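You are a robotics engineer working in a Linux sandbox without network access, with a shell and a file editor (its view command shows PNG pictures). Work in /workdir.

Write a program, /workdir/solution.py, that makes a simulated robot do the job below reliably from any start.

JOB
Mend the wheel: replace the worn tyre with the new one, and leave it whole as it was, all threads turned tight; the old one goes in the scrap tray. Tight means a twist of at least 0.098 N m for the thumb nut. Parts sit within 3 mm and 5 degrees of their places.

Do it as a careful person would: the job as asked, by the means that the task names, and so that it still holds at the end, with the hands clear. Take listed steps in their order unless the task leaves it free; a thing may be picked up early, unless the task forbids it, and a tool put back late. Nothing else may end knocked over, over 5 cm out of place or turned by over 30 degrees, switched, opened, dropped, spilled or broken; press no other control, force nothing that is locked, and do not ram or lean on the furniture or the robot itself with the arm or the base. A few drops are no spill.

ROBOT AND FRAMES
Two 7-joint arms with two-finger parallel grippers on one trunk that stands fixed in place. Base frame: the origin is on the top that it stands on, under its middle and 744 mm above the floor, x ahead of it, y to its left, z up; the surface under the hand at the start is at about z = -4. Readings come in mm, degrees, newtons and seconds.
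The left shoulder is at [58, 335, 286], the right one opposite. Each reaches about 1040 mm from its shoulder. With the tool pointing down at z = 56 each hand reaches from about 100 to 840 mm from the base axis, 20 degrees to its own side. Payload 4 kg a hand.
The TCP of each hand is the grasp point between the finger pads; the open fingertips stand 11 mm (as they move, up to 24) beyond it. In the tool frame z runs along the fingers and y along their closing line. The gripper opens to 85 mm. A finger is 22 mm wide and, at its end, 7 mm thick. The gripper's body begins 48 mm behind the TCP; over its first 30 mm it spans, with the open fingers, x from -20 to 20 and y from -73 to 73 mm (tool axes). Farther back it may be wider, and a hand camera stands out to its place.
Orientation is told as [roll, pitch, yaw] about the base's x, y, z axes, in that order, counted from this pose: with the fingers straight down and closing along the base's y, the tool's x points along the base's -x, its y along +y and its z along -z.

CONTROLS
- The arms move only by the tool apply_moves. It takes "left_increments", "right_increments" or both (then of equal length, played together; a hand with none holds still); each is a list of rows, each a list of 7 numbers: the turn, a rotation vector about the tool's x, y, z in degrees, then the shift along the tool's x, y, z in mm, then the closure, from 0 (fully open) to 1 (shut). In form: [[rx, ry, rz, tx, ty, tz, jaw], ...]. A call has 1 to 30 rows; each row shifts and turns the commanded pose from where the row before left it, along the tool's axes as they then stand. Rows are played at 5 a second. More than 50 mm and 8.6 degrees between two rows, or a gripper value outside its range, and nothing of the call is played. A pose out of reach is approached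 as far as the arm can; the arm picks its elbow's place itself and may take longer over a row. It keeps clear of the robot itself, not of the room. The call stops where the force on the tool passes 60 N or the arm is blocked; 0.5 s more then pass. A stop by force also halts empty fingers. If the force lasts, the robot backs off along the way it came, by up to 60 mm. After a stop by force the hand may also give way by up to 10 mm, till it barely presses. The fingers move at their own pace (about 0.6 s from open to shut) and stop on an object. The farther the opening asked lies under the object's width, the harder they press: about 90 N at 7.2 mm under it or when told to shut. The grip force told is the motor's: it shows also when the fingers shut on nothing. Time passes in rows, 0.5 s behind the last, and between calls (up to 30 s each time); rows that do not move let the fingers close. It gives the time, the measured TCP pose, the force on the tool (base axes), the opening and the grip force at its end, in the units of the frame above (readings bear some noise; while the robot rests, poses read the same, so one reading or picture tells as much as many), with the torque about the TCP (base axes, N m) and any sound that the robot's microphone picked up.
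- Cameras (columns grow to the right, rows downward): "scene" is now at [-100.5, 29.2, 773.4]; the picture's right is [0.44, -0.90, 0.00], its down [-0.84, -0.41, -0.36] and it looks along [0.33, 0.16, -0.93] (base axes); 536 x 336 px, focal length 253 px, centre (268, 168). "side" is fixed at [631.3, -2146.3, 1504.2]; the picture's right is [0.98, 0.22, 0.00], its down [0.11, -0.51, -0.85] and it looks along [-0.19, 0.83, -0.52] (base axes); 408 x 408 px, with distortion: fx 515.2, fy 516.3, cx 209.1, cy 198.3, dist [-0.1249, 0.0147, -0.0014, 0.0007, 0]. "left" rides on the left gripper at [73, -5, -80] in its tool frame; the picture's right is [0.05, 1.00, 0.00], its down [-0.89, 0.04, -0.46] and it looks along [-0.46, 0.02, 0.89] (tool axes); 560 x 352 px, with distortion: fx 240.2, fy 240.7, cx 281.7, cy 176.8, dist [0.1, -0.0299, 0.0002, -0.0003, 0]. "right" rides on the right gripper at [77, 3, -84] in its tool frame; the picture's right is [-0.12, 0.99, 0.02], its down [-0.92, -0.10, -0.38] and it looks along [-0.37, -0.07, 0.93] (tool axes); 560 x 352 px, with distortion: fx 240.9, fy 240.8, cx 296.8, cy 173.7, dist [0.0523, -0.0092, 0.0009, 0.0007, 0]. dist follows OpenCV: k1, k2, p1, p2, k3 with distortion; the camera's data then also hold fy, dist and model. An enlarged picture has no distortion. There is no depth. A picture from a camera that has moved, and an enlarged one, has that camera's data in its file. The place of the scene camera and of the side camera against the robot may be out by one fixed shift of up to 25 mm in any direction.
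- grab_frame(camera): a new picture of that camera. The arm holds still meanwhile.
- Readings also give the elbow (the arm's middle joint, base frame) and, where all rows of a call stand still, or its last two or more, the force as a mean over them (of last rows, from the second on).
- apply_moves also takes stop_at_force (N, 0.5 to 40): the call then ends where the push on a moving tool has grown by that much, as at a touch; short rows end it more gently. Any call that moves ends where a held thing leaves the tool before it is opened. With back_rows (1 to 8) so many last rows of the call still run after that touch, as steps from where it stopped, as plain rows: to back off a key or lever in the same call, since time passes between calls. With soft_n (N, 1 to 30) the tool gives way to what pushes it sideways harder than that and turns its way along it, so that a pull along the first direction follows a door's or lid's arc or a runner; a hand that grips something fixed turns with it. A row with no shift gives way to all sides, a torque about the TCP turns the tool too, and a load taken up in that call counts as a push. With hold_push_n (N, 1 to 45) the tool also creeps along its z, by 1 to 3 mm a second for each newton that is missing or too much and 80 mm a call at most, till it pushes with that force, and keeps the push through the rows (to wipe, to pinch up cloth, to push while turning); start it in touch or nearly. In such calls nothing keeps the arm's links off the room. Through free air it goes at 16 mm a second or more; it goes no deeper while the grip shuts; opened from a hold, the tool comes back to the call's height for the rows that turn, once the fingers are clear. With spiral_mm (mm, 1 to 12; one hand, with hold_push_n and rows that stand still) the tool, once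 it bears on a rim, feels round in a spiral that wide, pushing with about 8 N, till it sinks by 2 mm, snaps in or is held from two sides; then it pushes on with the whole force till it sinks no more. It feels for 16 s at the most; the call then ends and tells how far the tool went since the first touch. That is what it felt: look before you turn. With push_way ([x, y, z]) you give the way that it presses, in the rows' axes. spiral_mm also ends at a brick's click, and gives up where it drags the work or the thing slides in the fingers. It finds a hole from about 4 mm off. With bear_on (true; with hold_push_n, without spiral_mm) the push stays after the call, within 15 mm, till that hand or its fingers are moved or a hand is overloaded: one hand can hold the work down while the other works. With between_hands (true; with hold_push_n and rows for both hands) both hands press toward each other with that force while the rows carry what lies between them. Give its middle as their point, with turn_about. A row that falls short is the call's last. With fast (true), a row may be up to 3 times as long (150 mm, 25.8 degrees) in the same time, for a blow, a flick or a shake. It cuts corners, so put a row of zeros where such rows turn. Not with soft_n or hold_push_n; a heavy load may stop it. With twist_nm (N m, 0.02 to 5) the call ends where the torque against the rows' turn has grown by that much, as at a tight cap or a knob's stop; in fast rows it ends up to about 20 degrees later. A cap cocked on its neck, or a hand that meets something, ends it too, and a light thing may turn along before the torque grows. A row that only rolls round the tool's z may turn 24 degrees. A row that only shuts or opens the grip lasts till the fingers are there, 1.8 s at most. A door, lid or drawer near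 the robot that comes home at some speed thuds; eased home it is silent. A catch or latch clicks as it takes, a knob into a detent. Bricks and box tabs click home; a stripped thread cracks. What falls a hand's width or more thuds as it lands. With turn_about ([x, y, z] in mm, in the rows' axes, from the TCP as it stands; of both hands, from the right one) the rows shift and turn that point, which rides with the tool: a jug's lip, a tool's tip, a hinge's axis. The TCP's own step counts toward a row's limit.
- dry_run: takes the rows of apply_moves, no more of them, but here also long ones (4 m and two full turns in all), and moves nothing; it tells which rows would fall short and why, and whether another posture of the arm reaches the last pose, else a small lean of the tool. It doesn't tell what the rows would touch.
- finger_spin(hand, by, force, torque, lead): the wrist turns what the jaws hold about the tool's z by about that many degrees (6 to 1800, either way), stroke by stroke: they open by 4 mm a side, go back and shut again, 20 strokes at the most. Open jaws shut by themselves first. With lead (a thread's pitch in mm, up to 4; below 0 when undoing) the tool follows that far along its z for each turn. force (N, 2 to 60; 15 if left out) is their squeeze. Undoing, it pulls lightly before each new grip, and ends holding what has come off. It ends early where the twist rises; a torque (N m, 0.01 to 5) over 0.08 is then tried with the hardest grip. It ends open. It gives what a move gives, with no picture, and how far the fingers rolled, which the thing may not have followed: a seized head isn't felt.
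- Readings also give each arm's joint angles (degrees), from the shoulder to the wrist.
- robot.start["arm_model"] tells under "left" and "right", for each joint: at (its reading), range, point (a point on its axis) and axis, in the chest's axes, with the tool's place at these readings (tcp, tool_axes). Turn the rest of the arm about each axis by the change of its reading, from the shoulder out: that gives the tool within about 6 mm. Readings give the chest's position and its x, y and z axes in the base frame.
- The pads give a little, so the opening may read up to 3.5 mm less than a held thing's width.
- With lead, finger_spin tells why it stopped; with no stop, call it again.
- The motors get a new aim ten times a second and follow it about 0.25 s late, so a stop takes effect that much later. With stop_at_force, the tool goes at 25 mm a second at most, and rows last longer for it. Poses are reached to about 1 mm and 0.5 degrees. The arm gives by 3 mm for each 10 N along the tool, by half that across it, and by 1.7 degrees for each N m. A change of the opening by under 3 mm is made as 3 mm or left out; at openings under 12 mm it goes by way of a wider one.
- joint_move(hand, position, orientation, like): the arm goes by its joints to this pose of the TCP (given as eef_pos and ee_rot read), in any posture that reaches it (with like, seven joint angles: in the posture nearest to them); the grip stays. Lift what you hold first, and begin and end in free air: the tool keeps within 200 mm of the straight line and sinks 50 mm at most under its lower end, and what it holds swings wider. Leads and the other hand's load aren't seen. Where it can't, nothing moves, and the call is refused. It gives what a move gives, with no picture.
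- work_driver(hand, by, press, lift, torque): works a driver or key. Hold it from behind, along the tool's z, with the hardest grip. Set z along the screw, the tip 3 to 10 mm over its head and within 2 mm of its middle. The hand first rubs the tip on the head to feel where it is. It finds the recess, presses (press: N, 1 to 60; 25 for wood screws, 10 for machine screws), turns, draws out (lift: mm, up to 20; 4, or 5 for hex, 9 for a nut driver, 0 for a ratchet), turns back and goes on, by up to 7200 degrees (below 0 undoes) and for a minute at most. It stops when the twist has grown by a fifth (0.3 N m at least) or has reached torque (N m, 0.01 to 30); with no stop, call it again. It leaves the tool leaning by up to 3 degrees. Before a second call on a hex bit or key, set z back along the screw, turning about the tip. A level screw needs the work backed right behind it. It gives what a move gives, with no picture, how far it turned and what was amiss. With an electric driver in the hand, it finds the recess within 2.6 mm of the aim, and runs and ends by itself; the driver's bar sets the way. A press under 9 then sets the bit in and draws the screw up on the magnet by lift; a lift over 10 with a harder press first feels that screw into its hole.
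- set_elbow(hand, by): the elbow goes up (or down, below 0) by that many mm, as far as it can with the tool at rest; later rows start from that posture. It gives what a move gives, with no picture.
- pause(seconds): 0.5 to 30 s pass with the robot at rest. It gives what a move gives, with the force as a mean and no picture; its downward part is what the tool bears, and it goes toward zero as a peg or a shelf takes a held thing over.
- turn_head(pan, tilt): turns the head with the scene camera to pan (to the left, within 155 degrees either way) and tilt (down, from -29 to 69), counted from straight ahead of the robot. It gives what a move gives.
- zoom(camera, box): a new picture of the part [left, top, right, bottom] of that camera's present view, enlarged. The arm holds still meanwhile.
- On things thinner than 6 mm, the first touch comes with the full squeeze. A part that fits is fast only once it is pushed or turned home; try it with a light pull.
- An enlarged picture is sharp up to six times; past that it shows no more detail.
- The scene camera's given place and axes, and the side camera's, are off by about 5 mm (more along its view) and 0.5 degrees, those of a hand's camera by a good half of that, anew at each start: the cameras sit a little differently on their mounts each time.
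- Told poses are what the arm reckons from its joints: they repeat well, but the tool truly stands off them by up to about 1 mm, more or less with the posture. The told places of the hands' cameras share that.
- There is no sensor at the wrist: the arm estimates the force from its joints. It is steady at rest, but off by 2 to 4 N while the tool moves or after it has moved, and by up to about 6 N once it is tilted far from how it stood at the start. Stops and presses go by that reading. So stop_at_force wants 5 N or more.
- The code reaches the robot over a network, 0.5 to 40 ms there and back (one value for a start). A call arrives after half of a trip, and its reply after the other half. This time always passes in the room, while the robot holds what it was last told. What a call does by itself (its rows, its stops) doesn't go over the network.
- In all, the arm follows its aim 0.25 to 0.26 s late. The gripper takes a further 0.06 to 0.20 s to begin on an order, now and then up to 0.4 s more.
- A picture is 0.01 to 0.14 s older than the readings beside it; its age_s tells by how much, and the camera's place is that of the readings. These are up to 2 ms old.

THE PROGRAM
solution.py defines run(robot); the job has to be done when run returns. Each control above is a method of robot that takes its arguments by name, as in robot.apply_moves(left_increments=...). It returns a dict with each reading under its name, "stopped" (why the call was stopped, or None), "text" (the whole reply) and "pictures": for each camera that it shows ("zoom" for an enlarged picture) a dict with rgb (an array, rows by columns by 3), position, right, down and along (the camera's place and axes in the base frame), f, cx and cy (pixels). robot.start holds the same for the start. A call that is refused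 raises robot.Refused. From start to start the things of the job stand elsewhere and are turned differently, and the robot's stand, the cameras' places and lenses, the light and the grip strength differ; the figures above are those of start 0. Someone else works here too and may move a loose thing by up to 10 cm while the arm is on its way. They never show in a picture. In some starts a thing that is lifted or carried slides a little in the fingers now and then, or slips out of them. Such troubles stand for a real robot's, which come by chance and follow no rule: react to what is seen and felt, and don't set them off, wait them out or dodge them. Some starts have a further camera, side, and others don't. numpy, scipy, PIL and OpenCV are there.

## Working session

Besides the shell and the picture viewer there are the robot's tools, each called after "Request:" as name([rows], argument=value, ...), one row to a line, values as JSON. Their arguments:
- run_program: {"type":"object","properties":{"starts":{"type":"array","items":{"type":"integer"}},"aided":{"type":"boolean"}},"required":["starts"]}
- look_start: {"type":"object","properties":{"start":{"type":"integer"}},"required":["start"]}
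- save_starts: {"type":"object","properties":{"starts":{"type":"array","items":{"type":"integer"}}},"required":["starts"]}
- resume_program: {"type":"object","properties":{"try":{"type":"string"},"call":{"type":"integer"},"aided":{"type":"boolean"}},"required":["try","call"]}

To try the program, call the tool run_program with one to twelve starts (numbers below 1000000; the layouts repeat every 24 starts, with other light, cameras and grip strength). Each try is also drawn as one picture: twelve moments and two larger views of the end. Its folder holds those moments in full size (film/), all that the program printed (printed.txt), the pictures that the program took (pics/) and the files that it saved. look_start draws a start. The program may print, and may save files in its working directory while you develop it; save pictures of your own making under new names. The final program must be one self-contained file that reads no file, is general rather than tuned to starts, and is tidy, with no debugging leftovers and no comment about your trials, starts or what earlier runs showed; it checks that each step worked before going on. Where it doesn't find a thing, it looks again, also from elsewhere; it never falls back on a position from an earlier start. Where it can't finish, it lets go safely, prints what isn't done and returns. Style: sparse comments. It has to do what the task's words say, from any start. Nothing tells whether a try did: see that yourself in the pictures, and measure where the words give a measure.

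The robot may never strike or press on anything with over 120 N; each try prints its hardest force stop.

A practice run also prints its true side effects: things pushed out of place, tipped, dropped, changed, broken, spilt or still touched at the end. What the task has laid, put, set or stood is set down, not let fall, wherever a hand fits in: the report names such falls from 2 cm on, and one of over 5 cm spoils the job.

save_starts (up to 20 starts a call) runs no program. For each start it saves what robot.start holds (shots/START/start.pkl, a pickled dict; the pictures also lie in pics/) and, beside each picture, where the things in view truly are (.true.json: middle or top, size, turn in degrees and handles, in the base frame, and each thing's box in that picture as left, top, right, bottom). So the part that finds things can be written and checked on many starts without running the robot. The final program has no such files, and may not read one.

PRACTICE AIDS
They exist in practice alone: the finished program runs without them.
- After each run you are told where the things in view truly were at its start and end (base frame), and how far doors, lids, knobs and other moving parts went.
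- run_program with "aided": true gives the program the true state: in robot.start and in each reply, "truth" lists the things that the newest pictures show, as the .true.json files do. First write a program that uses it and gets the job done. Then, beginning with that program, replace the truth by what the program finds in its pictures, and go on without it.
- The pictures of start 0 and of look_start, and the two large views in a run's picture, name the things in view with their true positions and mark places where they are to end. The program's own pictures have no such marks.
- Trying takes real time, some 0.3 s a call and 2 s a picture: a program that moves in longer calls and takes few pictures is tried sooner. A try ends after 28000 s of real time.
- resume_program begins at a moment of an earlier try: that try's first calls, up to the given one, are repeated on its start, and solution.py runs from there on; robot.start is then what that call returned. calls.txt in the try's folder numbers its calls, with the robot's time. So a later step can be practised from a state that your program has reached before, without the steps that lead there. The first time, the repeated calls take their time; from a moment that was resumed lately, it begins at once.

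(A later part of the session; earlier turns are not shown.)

```bash
cd /workdir && cat src/40_bodies.py src/50_arm.py
```

```text
BALL = np.array([(x, y, z) for x in (-1, 0, 1) for y in (-1, 0, 1) for z in (-1, 0, 1) if x or y or z], float)
BALL /= length(BALL)[:, None] * 0.95


class Capsule:
    def __init__(self, a, b, radius):
        self.a, self.b, self.radius = np.array(a, float), np.array(b, float), radius
        self.corners = np.vstack([self.a + radius * BALL, self.b + radius * BALL])

    def distance(self, points):
        along, offset = self.b - self.a, points - self.a
        share = np.clip(offset @ along / (along @ along + 1e-9), 0, 1)
        return length(offset - share[..., None] * along) - self.radius


class Drum:
    """An upright cylinder from the bench up."""

    def __init__(self, at, radius, top):
        self.at, self.radius, self.top = np.array(at[:2], float), radius, top
        ring = radius * heading(np.arange(0.0, 360, 20))
        self.corners = np.vstack([ring + at_height(at, 0), ring + at_height(at, top)])

    def distance(self, points):
        out, over = length(points[..., :2] - self.at) - self.radius, points[..., 2] - self.top
        return np.where((out > 0) & (over > 0), np.hypot(out, over), np.maximum(out, over))


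class Block:
    """A convex body, given by its corners and the outward normals of its faces."""

    def __init__(self, corners, normals):
        self.corners, self.normals = np.array(corners, float), np.array(normals, float)
        self.offsets = (self.corners @ self.normals.T).max(0)

    def distance(self, points):
        return (points @ self.normals.T - self.offsets).max(-1)


SHOULDERS = {"left": np.array([60.0, 330, 286]), "right": np.array([60.0, -330, 286])}
UPPER_ARM, FOREARM, WRIST = 420.8, 314.3, 309.5
MAST = [Drum((0, 0), 68, 16), Drum((0, 0), 60, 72), Drum((0, 0), 46, 135),
        Capsule((62, 0, 143), (-85, 0, 143), 33), Capsule((-75, 0, 135), (-85, 0, 135), 44),
        Capsule((0, 0, 160), (-130, 0, 590), 28)]
HEAD = [Capsule((-130, 0, 590), (-160, 0, 690), 28), Capsule((-160, 0, 720), (-140, 0, 800), 70)]
COLUMNS = [body for s in SHOULDERS.values()
           for body in (Drum(s, 68, 10), Drum(s, 52, 290), Capsule(s, s, 64),
                        Capsule(at_height(s, 20) - (25, 0, 0), at_height(s, 90) - (25, 0, 0), 42))]


def posture(side, tcp, axes):
    """The elbow-up posture for tool poses: joint angles, elbow, wrist and the room left to the limits."""
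    shoulder = SHOULDERS[side]
    wrist = tcp - WRIST * axes[..., 2]
    offset = wrist - shoulder
    span = length(offset)
    d = np.clip(span, 120, UPPER_ARM + FOREARM - 0.1)
    bend = np.arccos((d * d - UPPER_ARM ** 2 - FOREARM ** 2) / (2 * UPPER_ARM * FOREARM))
    lift = np.arccos(offset[..., 2] / span) - np.arccos((UPPER_ARM ** 2 + d * d - FOREARM ** 2) / (2 * UPPER_ARM * d))
    swing = bearing(offset)
    out, across = heading(swing), heading(swing + 90)
    elbow = shoulder + UPPER_ARM * (np.sin(lift)[..., None] * out + np.cos(lift)[..., None] * UP)
    forward = np.sin(lift + bend)[..., None] * out + np.cos(lift + bend)[..., None] * UP
    hand = np.stack([np.cross(across, forward), across, forward], -2) @ (axes * [-1, -1, 1])
    twist = np.degrees(np.arctan2(hand[..., 1, 2], hand[..., 0, 2]))
    flex = np.degrees(np.arccos(np.clip(hand[..., 2, 2], -1, 1)))
    roll = np.degrees(np.arctan2(hand[..., 2, 1], -hand[..., 2, 0]))
    sign = 1 if side == "left" else -1
    joints = np.stack([-sign * swing, np.degrees(lift), 0 * swing, np.degrees(bend),
                       sign * twist, flex, sign * roll], -1)
    room = np.min([span - 243, 732 - span, length(offset[..., :2]) - 150, 2 * (160 - abs(swing)),
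                   2 * (168 - abs(roll)), 2 * (116 - flex), 75 - abs(twist), 4 * (np.degrees(lift) - 3)], 0)
    return joints, elbow, wrist, room


def hand_balls(opening, camera):
    """Spheres (x, y, z, radius) in the tool frame that cover the hand and its camera."""
    tip, half = fingertip(opening), opening / 2
    balls = [(0, 0, -88, 40), (0, 0, -135, 44), (0, 0, -185, 44), (0, 0, -245, 44), (0, 0, -305, 52), (48, 0, -120, 24)]
    for sign in (1, -1):
        balls += [(0, sign * (half + 5), tip - 12, 12), (0, sign * (half + 12), tip - 38, 17),
                  (0, sign * (0.5 * half + 32), -45, 21), (0, sign * 50, -75, 23), (50, sign * 22, -165, 28),
                  (camera[0] + 5, camera[1] + sign * 12, camera[2] - 11, 21),
                  (camera[0] + 5, camera[1] + sign * 34, camera[2] - 11, 21)]
    return np.array(balls, float)


def load_balls(shape, grasp):
    """Spheres in the tool frame that cover a held thing."""
    r = min(shape.radius, 14.0)
    ring = (shape.radius - r) * heading(np.arange(0.0, 360, 20 if shape.radius > 30 else 360)) + UP * r
    return np.column_stack([grasp.place(ring), np.full(len(ring), r)])


class Space:
    """Tells where an arm, with its hand and load, has room, and finds level ways through it."""

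    STEP, TURN = 25.0, 15.0

    def __init__(self, side, balls, bodies, limb_bodies):
        self.side, self.balls, self.bodies, self.limb_bodies = side, balls, bodies, limb_bodies
        self.allowance = np.zeros((1 + len(bodies) + len(limb_bodies), 1))

    def gaps(self, tcp, axes):
        """For each pose, the room to the arm's limits and then to each body; 60 stands for plenty."""
        tcp = np.atleast_2d(tcp)
        axes = np.broadcast_to(axes, (max(len(tcp), axes.size // 9), 3, 3))
        tcp = np.broadcast_to(tcp, (len(axes), 3))
        gaps = np.full((len(self.allowance), len(tcp)), 60.0)
        _, elbow, wrist, gaps[0] = posture(self.side, tcp, axes)
        live = np.flatnonzero(gaps[0] > -40)
        elbow, wrist = elbow[live, None], wrist[live, None]
        centres = tcp[live, None] + self.balls[:, :3] @ axes[live].transpose(0, 2, 1)
        limbs = np.concatenate([elbow + (SHOULDERS[self.side] - elbow) * np.linspace(0, 0.6, 5)[:, None],
                                elbow + (wrist - elbow) * np.linspace(0.2, 0.8, 4)[:, None]], 1)
        checks = [(body, centres, self.balls[:, 3]) for body in self.bodies] + [(body, limbs, 50) for body in self.limb_bodies]
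        for row, (body, points, radii) in zip(gaps[1:], checks):
            near = body.distance(points[:, 0]) < 340
            row[live[near]] = (body.distance(points[near]) - radii).min(1)
        return gaps

    def room(self, tcp, axes):
        return (self.gaps(tcp, axes) + self.allowance).min(0)

    def excuse(self, tcp, axes):
        """Accepts how near a pose is to things, so that a way out of it can be found."""
        self.allowance = np.maximum(self.allowance, 9 - self.gaps(tcp, axes))

    def level_room(self, states, z, lean):
        """Room at states (x, y, yaw) of one height and lean."""
        states = np.atleast_2d(states)
        return self.room(np.column_stack([states[:, :2], np.full(len(states), z)]), pointing_down(states[:, 2], lean))

    def line_room(self, a, b, z, lean):
        count = int(max(length(b[:2] - a[:2]) / 10, abs(b[2] - a[2]) / 5)) + 2
        return self.level_room(np.linspace(a, b, count), z, lean).min()

    def shaft_room(self, state, heights, leans):
        """The least room while height and lean change on the spot."""
        return min(self.level_room(state, z, lean)[0] for z, lean in zip(np.linspace(*heights, 6), np.linspace(*leans, 6)))

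    def route(self, start, goal, heights, leans, levels):
        """Tool poses that lead up or down to one of the levels, along it and on to the goal, or None."""
        goal = np.array([goal[0], goal[1], start[2] + wrap(goal[2] - start[2])])
        ample = min(20, self.level_room(start, heights[0], leans[0])[0] - 3, self.level_room(goal, heights[1], leans[1])[0] - 3)
        options = [(z, lean, min(self.shaft_room(start, (heights[0], z), (leans[0], lean)),
                                 self.shaft_room(goal, (z, heights[1]), (lean, leans[1]))))
                   for z in levels for lean in sorted(set(leans))]
        best, most = None, 2.0
        for planner in (self.straight_way, self.winding_way):
            for z, lean, ends in options:
                path, room = planner(start, goal, z, lean) if ends > most else (None, ends)
                if min(room, ends) > most:
                    most = min(room, ends)
                    best = [(at_height(state, z), state[2], lean) for state in [start, *path]]
                    best.append((at_height(goal, heights[1]), path[-1][2], leans[1]))
                    if most >= (ample if planner == self.straight_way else min(ample, 8)):
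                        return best
        return best

    def straight_way(self, start, goal, z, lean):
        return [goal], self.line_room(start, goal, z, lean)

    def winding_way(self, start, goal, z, lean):
        states = self.search(start, goal, z, lean, 3.0)
        if states is None:
            return None, -np.inf
        rooms = self.level_room(states, z, lean)
        path, worst, i = [], np.inf, 0
        while i < len(states) - 1:
            for j in range(len(states) - 1, i, -1):
                room = self.line_room(states[i], states[j], z, lean)
                if room >= min(30, rooms[i:j + 1].min() - 2):
                    break
            path.append(states[j])
            worst, i = min(worst, room), j
        return path, worst

    def search(self, start, goal, z, lean, least):
        steps = np.array([self.STEP, self.STEP, self.TURN])
        origin = np.array([*(SHOULDERS[self.side][:2] - (500, 800)), 0])
        index = np.arange(53 * 65 * 24).reshape(53, 65, 24)
        states = np.vstack([origin + np.indices(index.shape).reshape(3, -1).T * steps, start, goal])
        rooms = self.level_room(states, z, lean)
        free, toll = rooms >= least, 1 + (40 / (np.clip(rooms - least, 0, 60) + 5)) ** 2
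        links = []
        for move in list(np.ndindex(3, 3, 3))[14:]:
            move = np.array(move) - 1
            links.append((index.ravel(), np.roll(index, move, (0, 1, 2)).ravel()))
        for end in (index.size, index.size + 1):
            links.append((np.full(index.size, end), index.ravel()))
        a, b = np.concatenate(links, 1)
        a, b = a[free[a] & free[b]], b[free[a] & free[b]]
        gap = states[a] - states[b]
        gap = np.hypot(length(gap[:, :2]) / self.STEP, wrap(gap[:, 2]) / self.TURN)
        a, b, gap = a[gap < 1.9], b[gap < 1.9], gap[gap < 1.9]
        graph = sparse.csr_matrix(((gap + 0.01) * (toll[a] + toll[b]), (a, b)), shape=(len(states),) * 2)
        cost, before = dijkstra(graph, directed=False, indices=index.size + 1, return_predecessors=True)
        if not np.isfinite(cost[index.size]):
            return None
        chain = [index.size]
        while chain[-1] != index.size + 1:
            chain.append(before[chain[-1]])
        states = states[chain]
        states[:, 2] = np.unwrap(states[:, 2], period=360)
        return states


class Arm:
    """One arm with its gripper and hand camera."""

    def __init__(self, robot, side):
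        self.robot, self.side = robot, side
        self.model = robot.start["arm_model"][side]
        self.chest = np.array(robot.start["chest position"])
        self.read(robot.start)
        self.aim, self.aim_axes, self.width = self.tcp, self.axes, min(self.opening, 85.0)
        self.lens = View(robot.start["pictures"][side])
        self.mount = Pose(self.lens.eye, self.lens.axes).within(self.tcp, self.axes)
        self.mount_error = np.zeros(6)
        self.load = self.grasp = self.lost_at = None

    def read(self, reply):
        self.reply = reply
        self.tcp = np.array(reply[self.side + "_eef_pos"])
        self.axes = Rotation.from_euler("xyz", reply[self.side + "_ee_rot"], degrees=True).as_matrix() @ TOOL_DOWN
        self.force = np.array(reply[self.side + "_contact_force"])
        self.opening = reply[self.side + "_opening"]
        self.squeeze = reply[self.side + "_gripper_force"]
        self.joints = np.array(reply[self.side + "_joint angles"])
        self.stopped = reply["stopped"]
        log_reply(self)  # dev

    def call(self, control, **arguments):
        """Runs a control that moves the tool by itself."""
        self.read(getattr(self.robot, control)(hand=self.side, **arguments))
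        self.aim, self.aim_axes = self.tcp, self.axes

    def lean(self):
        return np.degrees(np.arcsin(np.clip(self.aim_axes[2, 0], -1, 1)))

    def joint_points(self):
        axes, shift, points = np.eye(3), np.zeros(3), []
        for point, axis, change in zip(self.model["point"], self.model["axis"], self.joints - self.model["at"]):
            points.append(axes @ point + shift + self.chest)
            joint = turn(np.array(axis) * change)
            axes, shift = axes @ joint, shift + axes @ (point - joint @ point)
        return points

    def limbs(self):
        points = self.joint_points()
        return [Capsule(points[1], points[3], 56), Capsule(points[3], points[5], 52)]

    def bodies(self):
        camera = self.tcp + self.axes @ (self.mount.at + (5, 0, -11))
        sideways = self.axes[:, 1]
        return self.limbs() + [
            Capsule(self.tcp - WRIST * self.axes[:, 2], self.tcp - 70 * self.axes[:, 2], 56),
            Capsule(self.tcp - 25 * self.axes[:, 2] - 35 * sideways, self.tcp - 25 * self.axes[:, 2] + 35 * sideways, 48),
            Capsule(camera - 30 * sideways, camera + 30 * sideways, 32)]

    def balls(self):
        balls = hand_balls(self.opening, self.mount.at)
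        return balls if self.load is None else np.vstack([balls, load_balls(self.load, self.grasp)])

    def rows_to(self, tcp, axes, step):
        spin, shift = turn_between(self.aim_axes, axes), tcp - self.aim
        count = int(max(1, np.ceil(length(shift) / step), np.ceil(length(spin) / 8)))
        return [[*(spin / count).tolist(), *((self.aim_axes @ turn(spin * k / count)).T @ shift / count).tolist(),
                 1 - self.width / 85] for k in range(count)]

    def play(self, rows, **options):
        """Plays rows and follows the commanded pose; tells whether they all ran."""
        for first in range(0, len(rows), 30):
            part = rows[first:first + 30]
            self.read(self.robot.apply_moves(**{self.side + "_increments": part}, **options))
            begin = self.aim
            for row in part:
                self.aim, self.aim_axes = self.aim + self.aim_axes @ row[3:6], self.aim_axes @ turn(row[:3])
            if self.stopped and "on the row's line" in self.stopped:
                way = self.aim - begin
                self.aim = begin + way * ((self.tcp - begin) @ way) / (way @ way + 1e-9)
                if length(turn_between(self.aim_axes, self.axes)) > 1.5:
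                    self.aim_axes = self.axes
                return False
            if self.stopped or "out of reach" in self.reply["text"] or "hold_push_n" in options:
                self.aim, self.aim_axes = self.tcp, self.axes
                return False
        return True

    def move(self, tcp, axes=None, step=40.0, touch=None):
        """A straight move; with touch, it ends at that force. Tells whether it ran to its end."""
        options = {} if touch is None else {"stop_at_force": touch}
        done = self.play(self.rows_to(tcp, self.aim_axes if axes is None else axes, step), **options)
        self.check_load()
        if done and length(self.force) < 7 and length(self.tcp - self.aim) < 4:
            self.aim = self.aim + 0.25 * (self.tcp - self.aim)
            self.aim_axes = self.aim_axes @ turn(0.25 * turn_between(self.aim_axes, self.axes))
        return done

    def settle(self, tcp, axes=None, within=0.45):
        """Moves, then trims until the measured pose is close to the one asked."""
        self.move(tcp, axes, step=15)
        for _ in range(4):
            error = tcp - self.tcp
            if length(error[:2]) < within and abs(error[2]) < 0.7 or length(error) > 5:
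                break
            self.play(self.rows_to(self.aim + 0.8 * error, self.aim_axes, 10))
        self.check_load()

    def rise(self, by, step=25.0):
        return self.move(self.aim + by * UP, step=step)

    def jaws(self, width):
        self.width = float(np.clip(width, 0, 85))
        for _ in range(3):
            before = self.opening
            self.play([[0, 0, 0, 0, 0, 0, 1 - self.width / 85]])
            if abs(self.opening - self.width) < 3.2 or self.squeeze > 8 or abs(self.opening - before) < 0.3:
                break

    def holds(self, width):
        return self.squeeze > 8 and -4.5 < self.opening - width < 3

    def release(self, width):
        self.load = self.grasp = None
        self.jaws(width)

    def check_load(self):
        if self.load is not None and self.squeeze < 4 and self.opening < self.width + 1.5:
            self.lost_at = self.grasp.carried_by(self.tcp, self.axes).at
            kind, self.load, self.grasp = self.load.kind, None, None
            raise Lost(f"the {kind} slipped out of the fingers")

    def sweep(self, tcp, yaw, lean, begin):
        """A straight move that turns the long way, too, from the yaw it begins with."""
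        start, leaning, legs = self.aim, self.lean(), int(abs(yaw - begin) // 150) + 1
        if length(tcp - start) < 0.5 and length(turn_between(self.aim_axes, pointing_down(yaw, lean))) < 0.5:
            return True
        return all(self.move(start + (tcp - start) * share,
                             pointing_down(begin + (yaw - begin) * share, leaning + (lean - leaning) * share),
                             step=40 if self.load is None else 28) for share in np.arange(1, legs + 1) / legs)

    def raise_elbow(self):
        if length(posture(self.side, self.tcp, self.axes)[1] - self.joint_points()[3]) > 75:
            self.call("set_elbow", by=100)

    def repose(self):
        """Goes back to the plain elbow-up posture, if the joints have wandered far from it."""
        joints, _, _, room = posture(self.side, self.tcp, self.axes)
        if room > 0 and abs(joints - self.joints).max() > 45:
            angles = Rotation.from_matrix(self.axes @ TOOL_DOWN).as_euler("xyz", degrees=True)
            with suppress(self.robot.Refused):
                self.call("joint_move", position=self.tcp.tolist(), orientation=angles.tolist(), like=joints.tolist())

    def camera(self, tcp, axes):
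        return Pose(self.mount.at + self.mount_error[:3], turn(self.mount_error[3:]) @ self.mount.axes).carried_by(tcp, axes)

    def remount(self, view):
        camera = self.camera(view.tcp, view.tool)
        view.eye, view.axes = camera.at, camera.axes

    def hide_fingers(self, view):
        tip, half = fingertip(self.opening), self.opening / 2
        pad = [(half - 0.5, tip + 0.5), (half + 9, tip + 0.5), (half + 15, tip - 6), (half - 0.5, tip - 38), (half + 22, tip - 38)]
        links = [(half, tip - 38), (half + 32, tip - 38), (5, -72), (78, -72)]
        for sign in (1, -1):
            for depth, section in ((11.5, pad), (21, links)):
                corners = np.array([(x, sign * y, z) for x in (-depth, depth) for y, z in section])
                view.hide(corners @ view.tool.T + view.tcp)

    def look(self, around=None):
        """A picture from the hand; enlarged to the given points, if any."""
        picture = None
        if around is not None:
            self.lens.tcp, self.lens.tool = self.tcp, self.axes
            self.remount(self.lens)
            picture = enlarge(self.robot, self.side, self.lens, around)
        view = View(picture or self.robot.grab_frame(camera=self.side)["pictures"][self.side])
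        view.tool = view.axes @ self.mount.axes.T
        view.tcp = view.eye - view.tool @ self.mount.at
        self.remount(view)
        self.hide_fingers(view)
        return view


def enlarge(robot, camera, view, points):
    """An enlarged picture that holds the points, or None where that gains nothing."""
    pixels = view.project(points)
    middle, half = (pixels.min(0) + pixels.max(0)) / 2, np.maximum(np.ptp(pixels, axis=0), 0.45 * view.size) / 2
    low, high = np.maximum(middle - half, 0), np.minimum(middle + half, view.size)
    if (high - low).min() < 20 or ((high - low) / view.size).max() > 0.85:
        return None
    return robot.zoom(camera=camera, box=[int(v) for v in (*low, *high)])["pictures"]["zoom"]
```

```bash
cd /workdir && cat src/60_scene.py
```

```text
class Thing:
    def __init__(self, name, kind, mounted=False):
        self.name, self.kind, self.mounted = name, kind, mounted
        self.shape, self.pose = Shape(kind, USUAL_SCALE), None
        self.last_yaw, self.pinch = None, 7.5

    def body(self, margin=0.0):
        if self.kind == "tray":
            half = TRAY_HALF * self.shape.scale + margin
            corners = [(x, y, z) for x in (-half, half) for y in (-half, half) for z in (0, self.shape.height)]
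            return Block(self.pose.place(np.array(corners)), [*heading(yaw_of(self.pose.axes) + np.arange(8) * 45.0), UP])
        return Drum(self.pose.at, self.shape.radius + margin, self.pose.at[2] + self.shape.height)


class Scene:
    """What is known of the bench and the things on it, and how the arms get about there."""

    def __init__(self, robot):
        self.robot = robot
        self.arms = [Arm(robot, side) for side in SHOULDERS]
        self.resting = set()
        self.cap, self.nut = Thing("axle cap", "cap", True), Thing("thumb nut", "nut", True)
        self.spacer, self.rim = Thing("spacer", "spacer", True), Thing("outer rim", "rim", True)
        self.worn, self.new = Thing("worn tyre", "tyre", True), Thing("new tyre", "tyre")
        self.tray = Thing("scrap tray", "tray")
        self.things = [self.cap, self.nut, self.spacer, self.rim, self.worn, self.new, self.tray]
        self.hub = self.bench = self.wall = self.wheel_view = None
        self.scale, self.dots = USUAL_SCALE, None
        self.head_error = np.zeros(3)
        self.overviews, self.fixtures = [], []

    def on_axle(self, height):
        return self.hub + height * self.scale * UP

    def loose(self, but=()):
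        return [thing for thing in self.things if thing.pose is not None and not thing.mounted and thing not in but
                and all(arm.load is not thing.shape for arm in self.arms)]

    def wheel_bodies(self, margin=0.0):
        top = 90 if self.cap.mounted else AXLE_TIP
        return [Drum(self.hub, radius * self.scale + margin, self.on_axle(height)[2]) for radius, height in ((77, 30), (27, top))]

    def space(self, arm, ignore=(), balls=None, wheel=True, other=True):
        bench = self.bench
        tall = MAST + HEAD + [self.wall] + [body for a in self.arms if a is not arm and other for body in a.bodies()]
        ends = [Block([normal * (offset + 150)], [-normal]) for normal, offset in zip(bench.normals[2:], bench.offsets[2:])]
        low = [thing.body() for thing in self.loose(ignore)] + (self.wheel_bodies() if wheel else [])
        return Space(arm.side, arm.balls() if balls is None else balls, tall + COLUMNS + ends + self.fixtures + low, tall)

    def head_view(self, picture=None):
        view = View(picture or self.robot.grab_frame(camera="scene")["pictures"]["scene"])
        view.eye = view.eye + self.head_error
        for body in MAST + COLUMNS + self.arms[0].bodies() + self.arms[1].bodies():
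            view.hide(body.corners)
        return view

    def face(self, point):
        self.robot.turn_head(pan=float(np.clip(bearing(point - (-160, 0, 0)), -150, 150)), tilt=67)
        return self.head_view()

    def look_round(self):
        return [self.face(1000 * heading(pan)) for pan in (-105.0, 105.0, 0.0)]

    def hand_view(self, arm, around=None):
        """A picture from the hand in which the robot and its load are blanked."""
        view = arm.look(around)
        for body in MAST + COLUMNS:
            view.hide(body.corners)
        if arm.load is not None:
            for *centre, radius in load_balls(arm.load, arm.grasp):
                view.hide((centre + 1.3 * radius * BALL) @ view.tool.T + view.tcp)
        return self.bench.tint(view)

    def survey(self):
        """Finds the wheel, the bench and what stands on it with the head."""
        self.overviews = [self.head_view(self.robot.start["pictures"]["scene"])] + self.look_round()
        wheels = [(find_wheel(view), view) for view in self.overviews]
        wheel, view = max(wheels, key=lambda entry: entry[0].support if entry[0] else 0)
        if wheel is None or wheel.support < 0.1:
            raise Stuck("the wheel was not found")
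        self.hub = wheel.at
        self.bench = Bench(view, self.hub)
        self.wheel_view = self.head_view(enlarge(self.robot, "scene", self.face(self.hub), self.on_axle(30) + 95 * BALL))
        self.chart()

    def chart(self):
        """Maps the bench from the overviews."""
        self.bench.trace([self.bench.tint(view) for view in self.overviews])
        for view in self.overviews:
            self.bench.tint(view)
        self.fixtures = []
        for thing in (self.new, self.tray):
            if not thing.mounted and (thing.pose is None or not self.spot(thing, self.overviews, thing.pose.at, 40)):
                self.spot(thing, self.overviews, self.hub, 800)
        known = self.wheel_bodies(15) + [thing.body(15) for thing in self.loose()]
        blocks, self.wall = self.bench.fixtures(self.overviews, known)
        self.fixtures = blocks[:1] + [block for block in blocks[1:] if all(
            length((block.corners.mean(0) - thing.pose.at)[:2]) > thing.shape.radius + 100 for thing in self.loose())]
        log("chart", self.hub, self.bench.offsets - self.bench.normals @ self.hub, [b.corners.mean(0)[:2].round() for b in self.fixtures])  # dev

    def plausible(self, thing, pose):
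        if self.bench.margin(pose.at) < 0.4 * thing.shape.radius:
            return False
        rivals = [other.body() for other in self.loose([thing]) if other.kind == thing.kind]
        return all(body.distance(pose.at + UP) > 0.4 * thing.shape.radius - 10
                   for body in rivals + MAST + COLUMNS + [Drum(self.hub, 45, 60)] + self.fixtures[:1])

    def spot(self, thing, views, near, reach):
        """Looks for a thing on the bench in pictures; tells whether it was there."""
        near = at_height(near, self.bench.z)
        poses = [pose for view in views for pose in find(view, thing.shape, near, reach) if self.plausible(thing, pose)]
        if poses:
            pose = max(poses, key=lambda pose: pose.support)
            keeps_turn = thing.pose is not None and thing is not self.tray
            thing.pose = Pose(at_height(pose.at, near[2]), thing.pose.axes if keeps_turn else pose.axes, pose.support)
        log("spot", thing.name, *([thing.pose.at, thing.pose.support, off(thing)] if poses else ["none"]))  # dev
        return bool(poses)

    def travel(self, arm, tcp, yaw, lean=0.0, ignore=()):
        """Takes the hand to a pose, clear of everything known."""
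        for other in self.arms:
            if other is not arm and other not in self.resting:
                self.rest(other)
        self.resting.discard(arm)
        self.drive(arm, tcp, yaw, lean, ignore)

    def drive(self, arm, tcp, yaw, lean, ignore=()):
        for attempt in range(3):
            space = self.space(arm, ignore)
            if arm.load is None and space.gaps(arm.aim, arm.aim_axes)[1:].min() > (10 if attempt else 45):
                arm.repose()
            space.excuse(arm.aim, arm.aim_axes)
            space.excuse(tcp, pointing_down(yaw, lean))
            heights, begin = (arm.aim[2], tcp[2]), yaw_of(arm.aim_axes)
            hang = (space.balls[:, 3] - space.balls[:, :3] @ arm.aim_axes[2]).max()
            levels = [max(heights), min(heights)] + [self.bench.z + hang + over for over in (80, 145, 220, 325)]
            levels = sorted((z for z in levels if z >= max(min(heights), self.bench.z + hang + 15)),
                            key=lambda z: round(abs(z - heights[0]) + abs(z - heights[1])))
            route = space.route(np.array([*arm.aim[:2], begin]), (*tcp[:2], yaw), heights, (round(arm.lean()), lean), levels)
            log("route", arm.side, *([np.r_[p, y, l].round() for p, y, l in route] if route else ["none", tcp, yaw, lean]))  # dev
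            if route is None:
                break
            for point, turned, leaning in route:
                if not arm.sweep(point, turned, leaning, begin):
                    break
                begin = turned
                arm.raise_elbow()
            else:
                return
        raise Stuck(f"the {arm.side} arm found no way to its work")

    def unfold(self, arm):
        """Gets a hand from wherever it starts into the open, with its wrist well inside its range."""
        tcp = at_height(arm.aim, max(arm.aim[2], self.bench.z + 345))
        arm.move(tcp - self.wall.normals[0] * min(self.wall.distance(tcp) - 135, 0))
        begin = yaw_of(arm.aim_axes)
        surplus = arm.joints[6] - np.clip(arm.joints[6], -90, 90)
        if abs(arm.joints[2]) > 40 or abs(posture(arm.side, arm.tcp, arm.axes)[0][6]) > 150:
            arm.sweep(arm.aim, begin + 1.3 * surplus * np.sign(SHOULDERS[arm.side][1]), 0, begin)
            arm.raise_elbow()
            arm.repose()

    def rest(self, arm):
        """Parks a hand high over its own end of the bench."""
        shoulder = SHOULDERS[arm.side]
        states = np.array([(*(shoulder + radius * heading(swing))[:2], swing + 180 + roll)
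                           for swing in np.arange(-150.0, 151, 10) for radius in (380, 420) for roll in (-90, -45, 0, 45, 90)])
        z = self.bench.z + 345
        places = np.column_stack([states[:, :2], np.full(len(states), z)])
        merit = (3 * np.minimum(self.space(arm).level_room(states, z, 0), 28)
                 + 0.25 * np.minimum(places[:, 1] * np.sign(shoulder[1]), 680)
                 + 0.3 * np.minimum(self.bench.margin(places), 100) - 0.03 * length(places - arm.aim)
                 - 0.1 * abs(wrap(states[:, 2] + 180 - bearing(places - shoulder))))
        for best in np.argsort(-merit)[:24:6]:
            with suppress(Stuck):
                self.drive(arm, places[best], states[best, 2], 0.0)
                self.resting.add(arm)
                return
        raise Stuck(f"the {arm.side} arm found no place to wait")

    def viewpoint(self, arm, point, height, unlike=(), leans=(0.0, -20.0)):
        """A tool pose (TCP, yaw, lean) from which the hand's camera sees a point well, or None."""
        places = np.repeat(grid(point + height * UP, 150, 25).reshape(-1, 3), 24, 0)
        yaws = np.resize(yaw_of(arm.aim_axes) + np.arange(-180.0, 180, 15), len(places))
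        space = self.space(arm, other=False)
        for lean in leans:
            axes = pointing_down(yaws, lean)
            eyes = places + axes @ arm.mount.at
            rays = (point - eyes) / length(point - eyes)[:, None]
            askew = np.degrees(np.arccos(np.sum(rays * (axes @ [-0.31, 0, 0.95]), 1)))
            sight = point + (eyes - point)[:, None] * np.linspace(0.2, 0.9, 5)[:, None]
            room = space.room(places, axes)
            cost = askew + 0.06 * abs(yaws - yaw_of(arm.aim_axes)) - 0.5 * np.minimum(room, 30)
            cost += sum(0.5 * np.maximum(110 - abs(wrap(yaws - yaw)), 0) for yaw in unlike)
            usable = (room > 12) & (askew < 24) & (np.min([body.distance(sight).min(1) for body in MAST + COLUMNS], 0) > 5)
            if usable.any():
                best = np.argmin(np.where(usable, cost, np.inf))
                return places[best], yaws[best], lean
        return None

    def visit(self, arm, point, height, **options):
        """Goes to look at a point; tells whether the arm could."""
        pose = self.viewpoint(arm, point, height, **options)
        if pose is not None:
            self.travel(arm, *pose)
        return pose is not None

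    def search(self, thing):
        """Looks for a thing all over the bench, first with the head and then with the hands."""
        if self.spot(thing, [self.bench.tint(view) for view in self.look_round()], self.hub, 800):
            return
        last = self.hub if thing.pose is None else thing.pose.at
        points = grid(at_height(last, self.bench.z), 880, 220).reshape(-1, 3)
        points = points[self.bench.margin(points) > 0]
        for arm in sorted(self.arms, key=lambda arm: length(SHOULDERS[arm.side] - last)):
            covered = np.zeros(len(points), bool)
            for k in np.argsort(length(points - last)):
                covered[k] = self.visit(arm, points[k], 220)
                if covered[k] and self.spot(thing, [self.hand_view(arm)], points[k], 260):
                    return
            points = points[~covered]
        raise Stuck(f"the {thing.name} was not found")

    def measure_wheel(self, arm):
        """Finds the wheel's place and size, and how the hand's camera sits, from several sides."""
        views, poses = [], []
        for height in (190, 125, 150, 110):
            unlike = [yaw_of(view.tool) for view in views[-2:]]
            if not self.visit(arm, self.on_axle(30), height, unlike=unlike, leans=(0.0,)):
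                continue
            view = arm.look(self.on_axle(30) + 85 * heading(np.arange(0.0, 360, 30)) if views else None)
            wheel = find_wheel(view)
            if wheel is None or length((wheel.at - self.hub)[:2]) > 60:
                continue
            plain = Shape("wheel", self.scale)
            wheel = fit(view, plain, wheel, freedoms(4, 4, 7))
            dots = dot_phase(view, wheel, plain) if self.dots is None else self.dots
            wheel = fit(view, Shape("wheel", self.scale, dots), wheel, freedoms(3, 3, 5, about_z=3))
            log("wheel", wheel.at, wheel.support, dots, yaw_of(wheel.axes))  # dev
            if wheel.support > 0.5:
                self.hub, self.dots = wheel.at, dots + yaw_of(wheel.axes)
                views.append(view)
                poses.append(wheel.at)
        if len(views) < 3:
            raise Stuck("the wheel could not be measured")
        self.adjust(arm, views, poses)

    def adjust(self, arm, views, places):
        """Fits the camera's seat and the wheel's place and size to the edges in all views together."""
        shape, edges = Shape("wheel", self.scale, self.dots), []
        for view, place in zip(views, places):
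            points, pixels, normals, _ = outline(view, shape, Pose(place))
            offsets, found = nearest_edges(view, pixels, normals, 2.5)
            found &= points[:, 2] < 35
            edges.append((points[found] / self.scale, (pixels + offsets[:, None] * normals)[found], normals[found]))

        def misfit(state):
            arm.mount_error, self.hub, self.scale = state[:6], state[6:9], state[9]
            errors = [state[:6] / [3, 3, 0.3, 0.12, 0.12, 0.12]]
            for view, (points, pixels, normals), twist in zip(views, edges, state[10:]):
                arm.remount(view)
                errors.append(np.sum((view.project(self.hub + self.scale * points @ turn(twist * UP)) - pixels) * normals, 1))
            return np.hstack(errors)

        state = np.array([*arm.mount_error, *self.hub, self.scale] + [0.0] * len(views))
        state = least_squares(misfit, least_squares(misfit, state).x, loss="soft_l1", f_scale=0.7).x
        log("adjust", state[:9], round(state[9] * 1000), np.median(abs(misfit(state))))  # dev
        if np.median(abs(misfit(state))) > 1.5 or not 0.8 < self.scale < 1.15:
            raise Stuck("the views of the wheel don't agree")

    def settle_sizes(self):
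        """Carries the wheel's measures over to its parts, the bench and the head's camera."""
        for thing in self.things:
            thing.shape = Shape(thing.kind, self.scale, self.dots if thing is self.rim else None)
            if thing.mounted:
                thing.pose = Pose(self.on_axle(SEATS[thing.kind]))
        view = self.wheel_view
        wheel = fit(view, Shape("wheel", self.scale, self.dots), find_wheel(view) or Pose(self.bench.middle),
                    freedoms(3, 3, 14, axes=view.axes))
        self.head_error = self.hub - wheel.at
        log("head error", self.head_error, wheel.support)  # dev
        for view in self.overviews[:4]:
            view.eye = view.eye + self.head_error
        self.bench.lay_out(self.hub, self.on_axle(BENCH)[2])
        self.chart()
```

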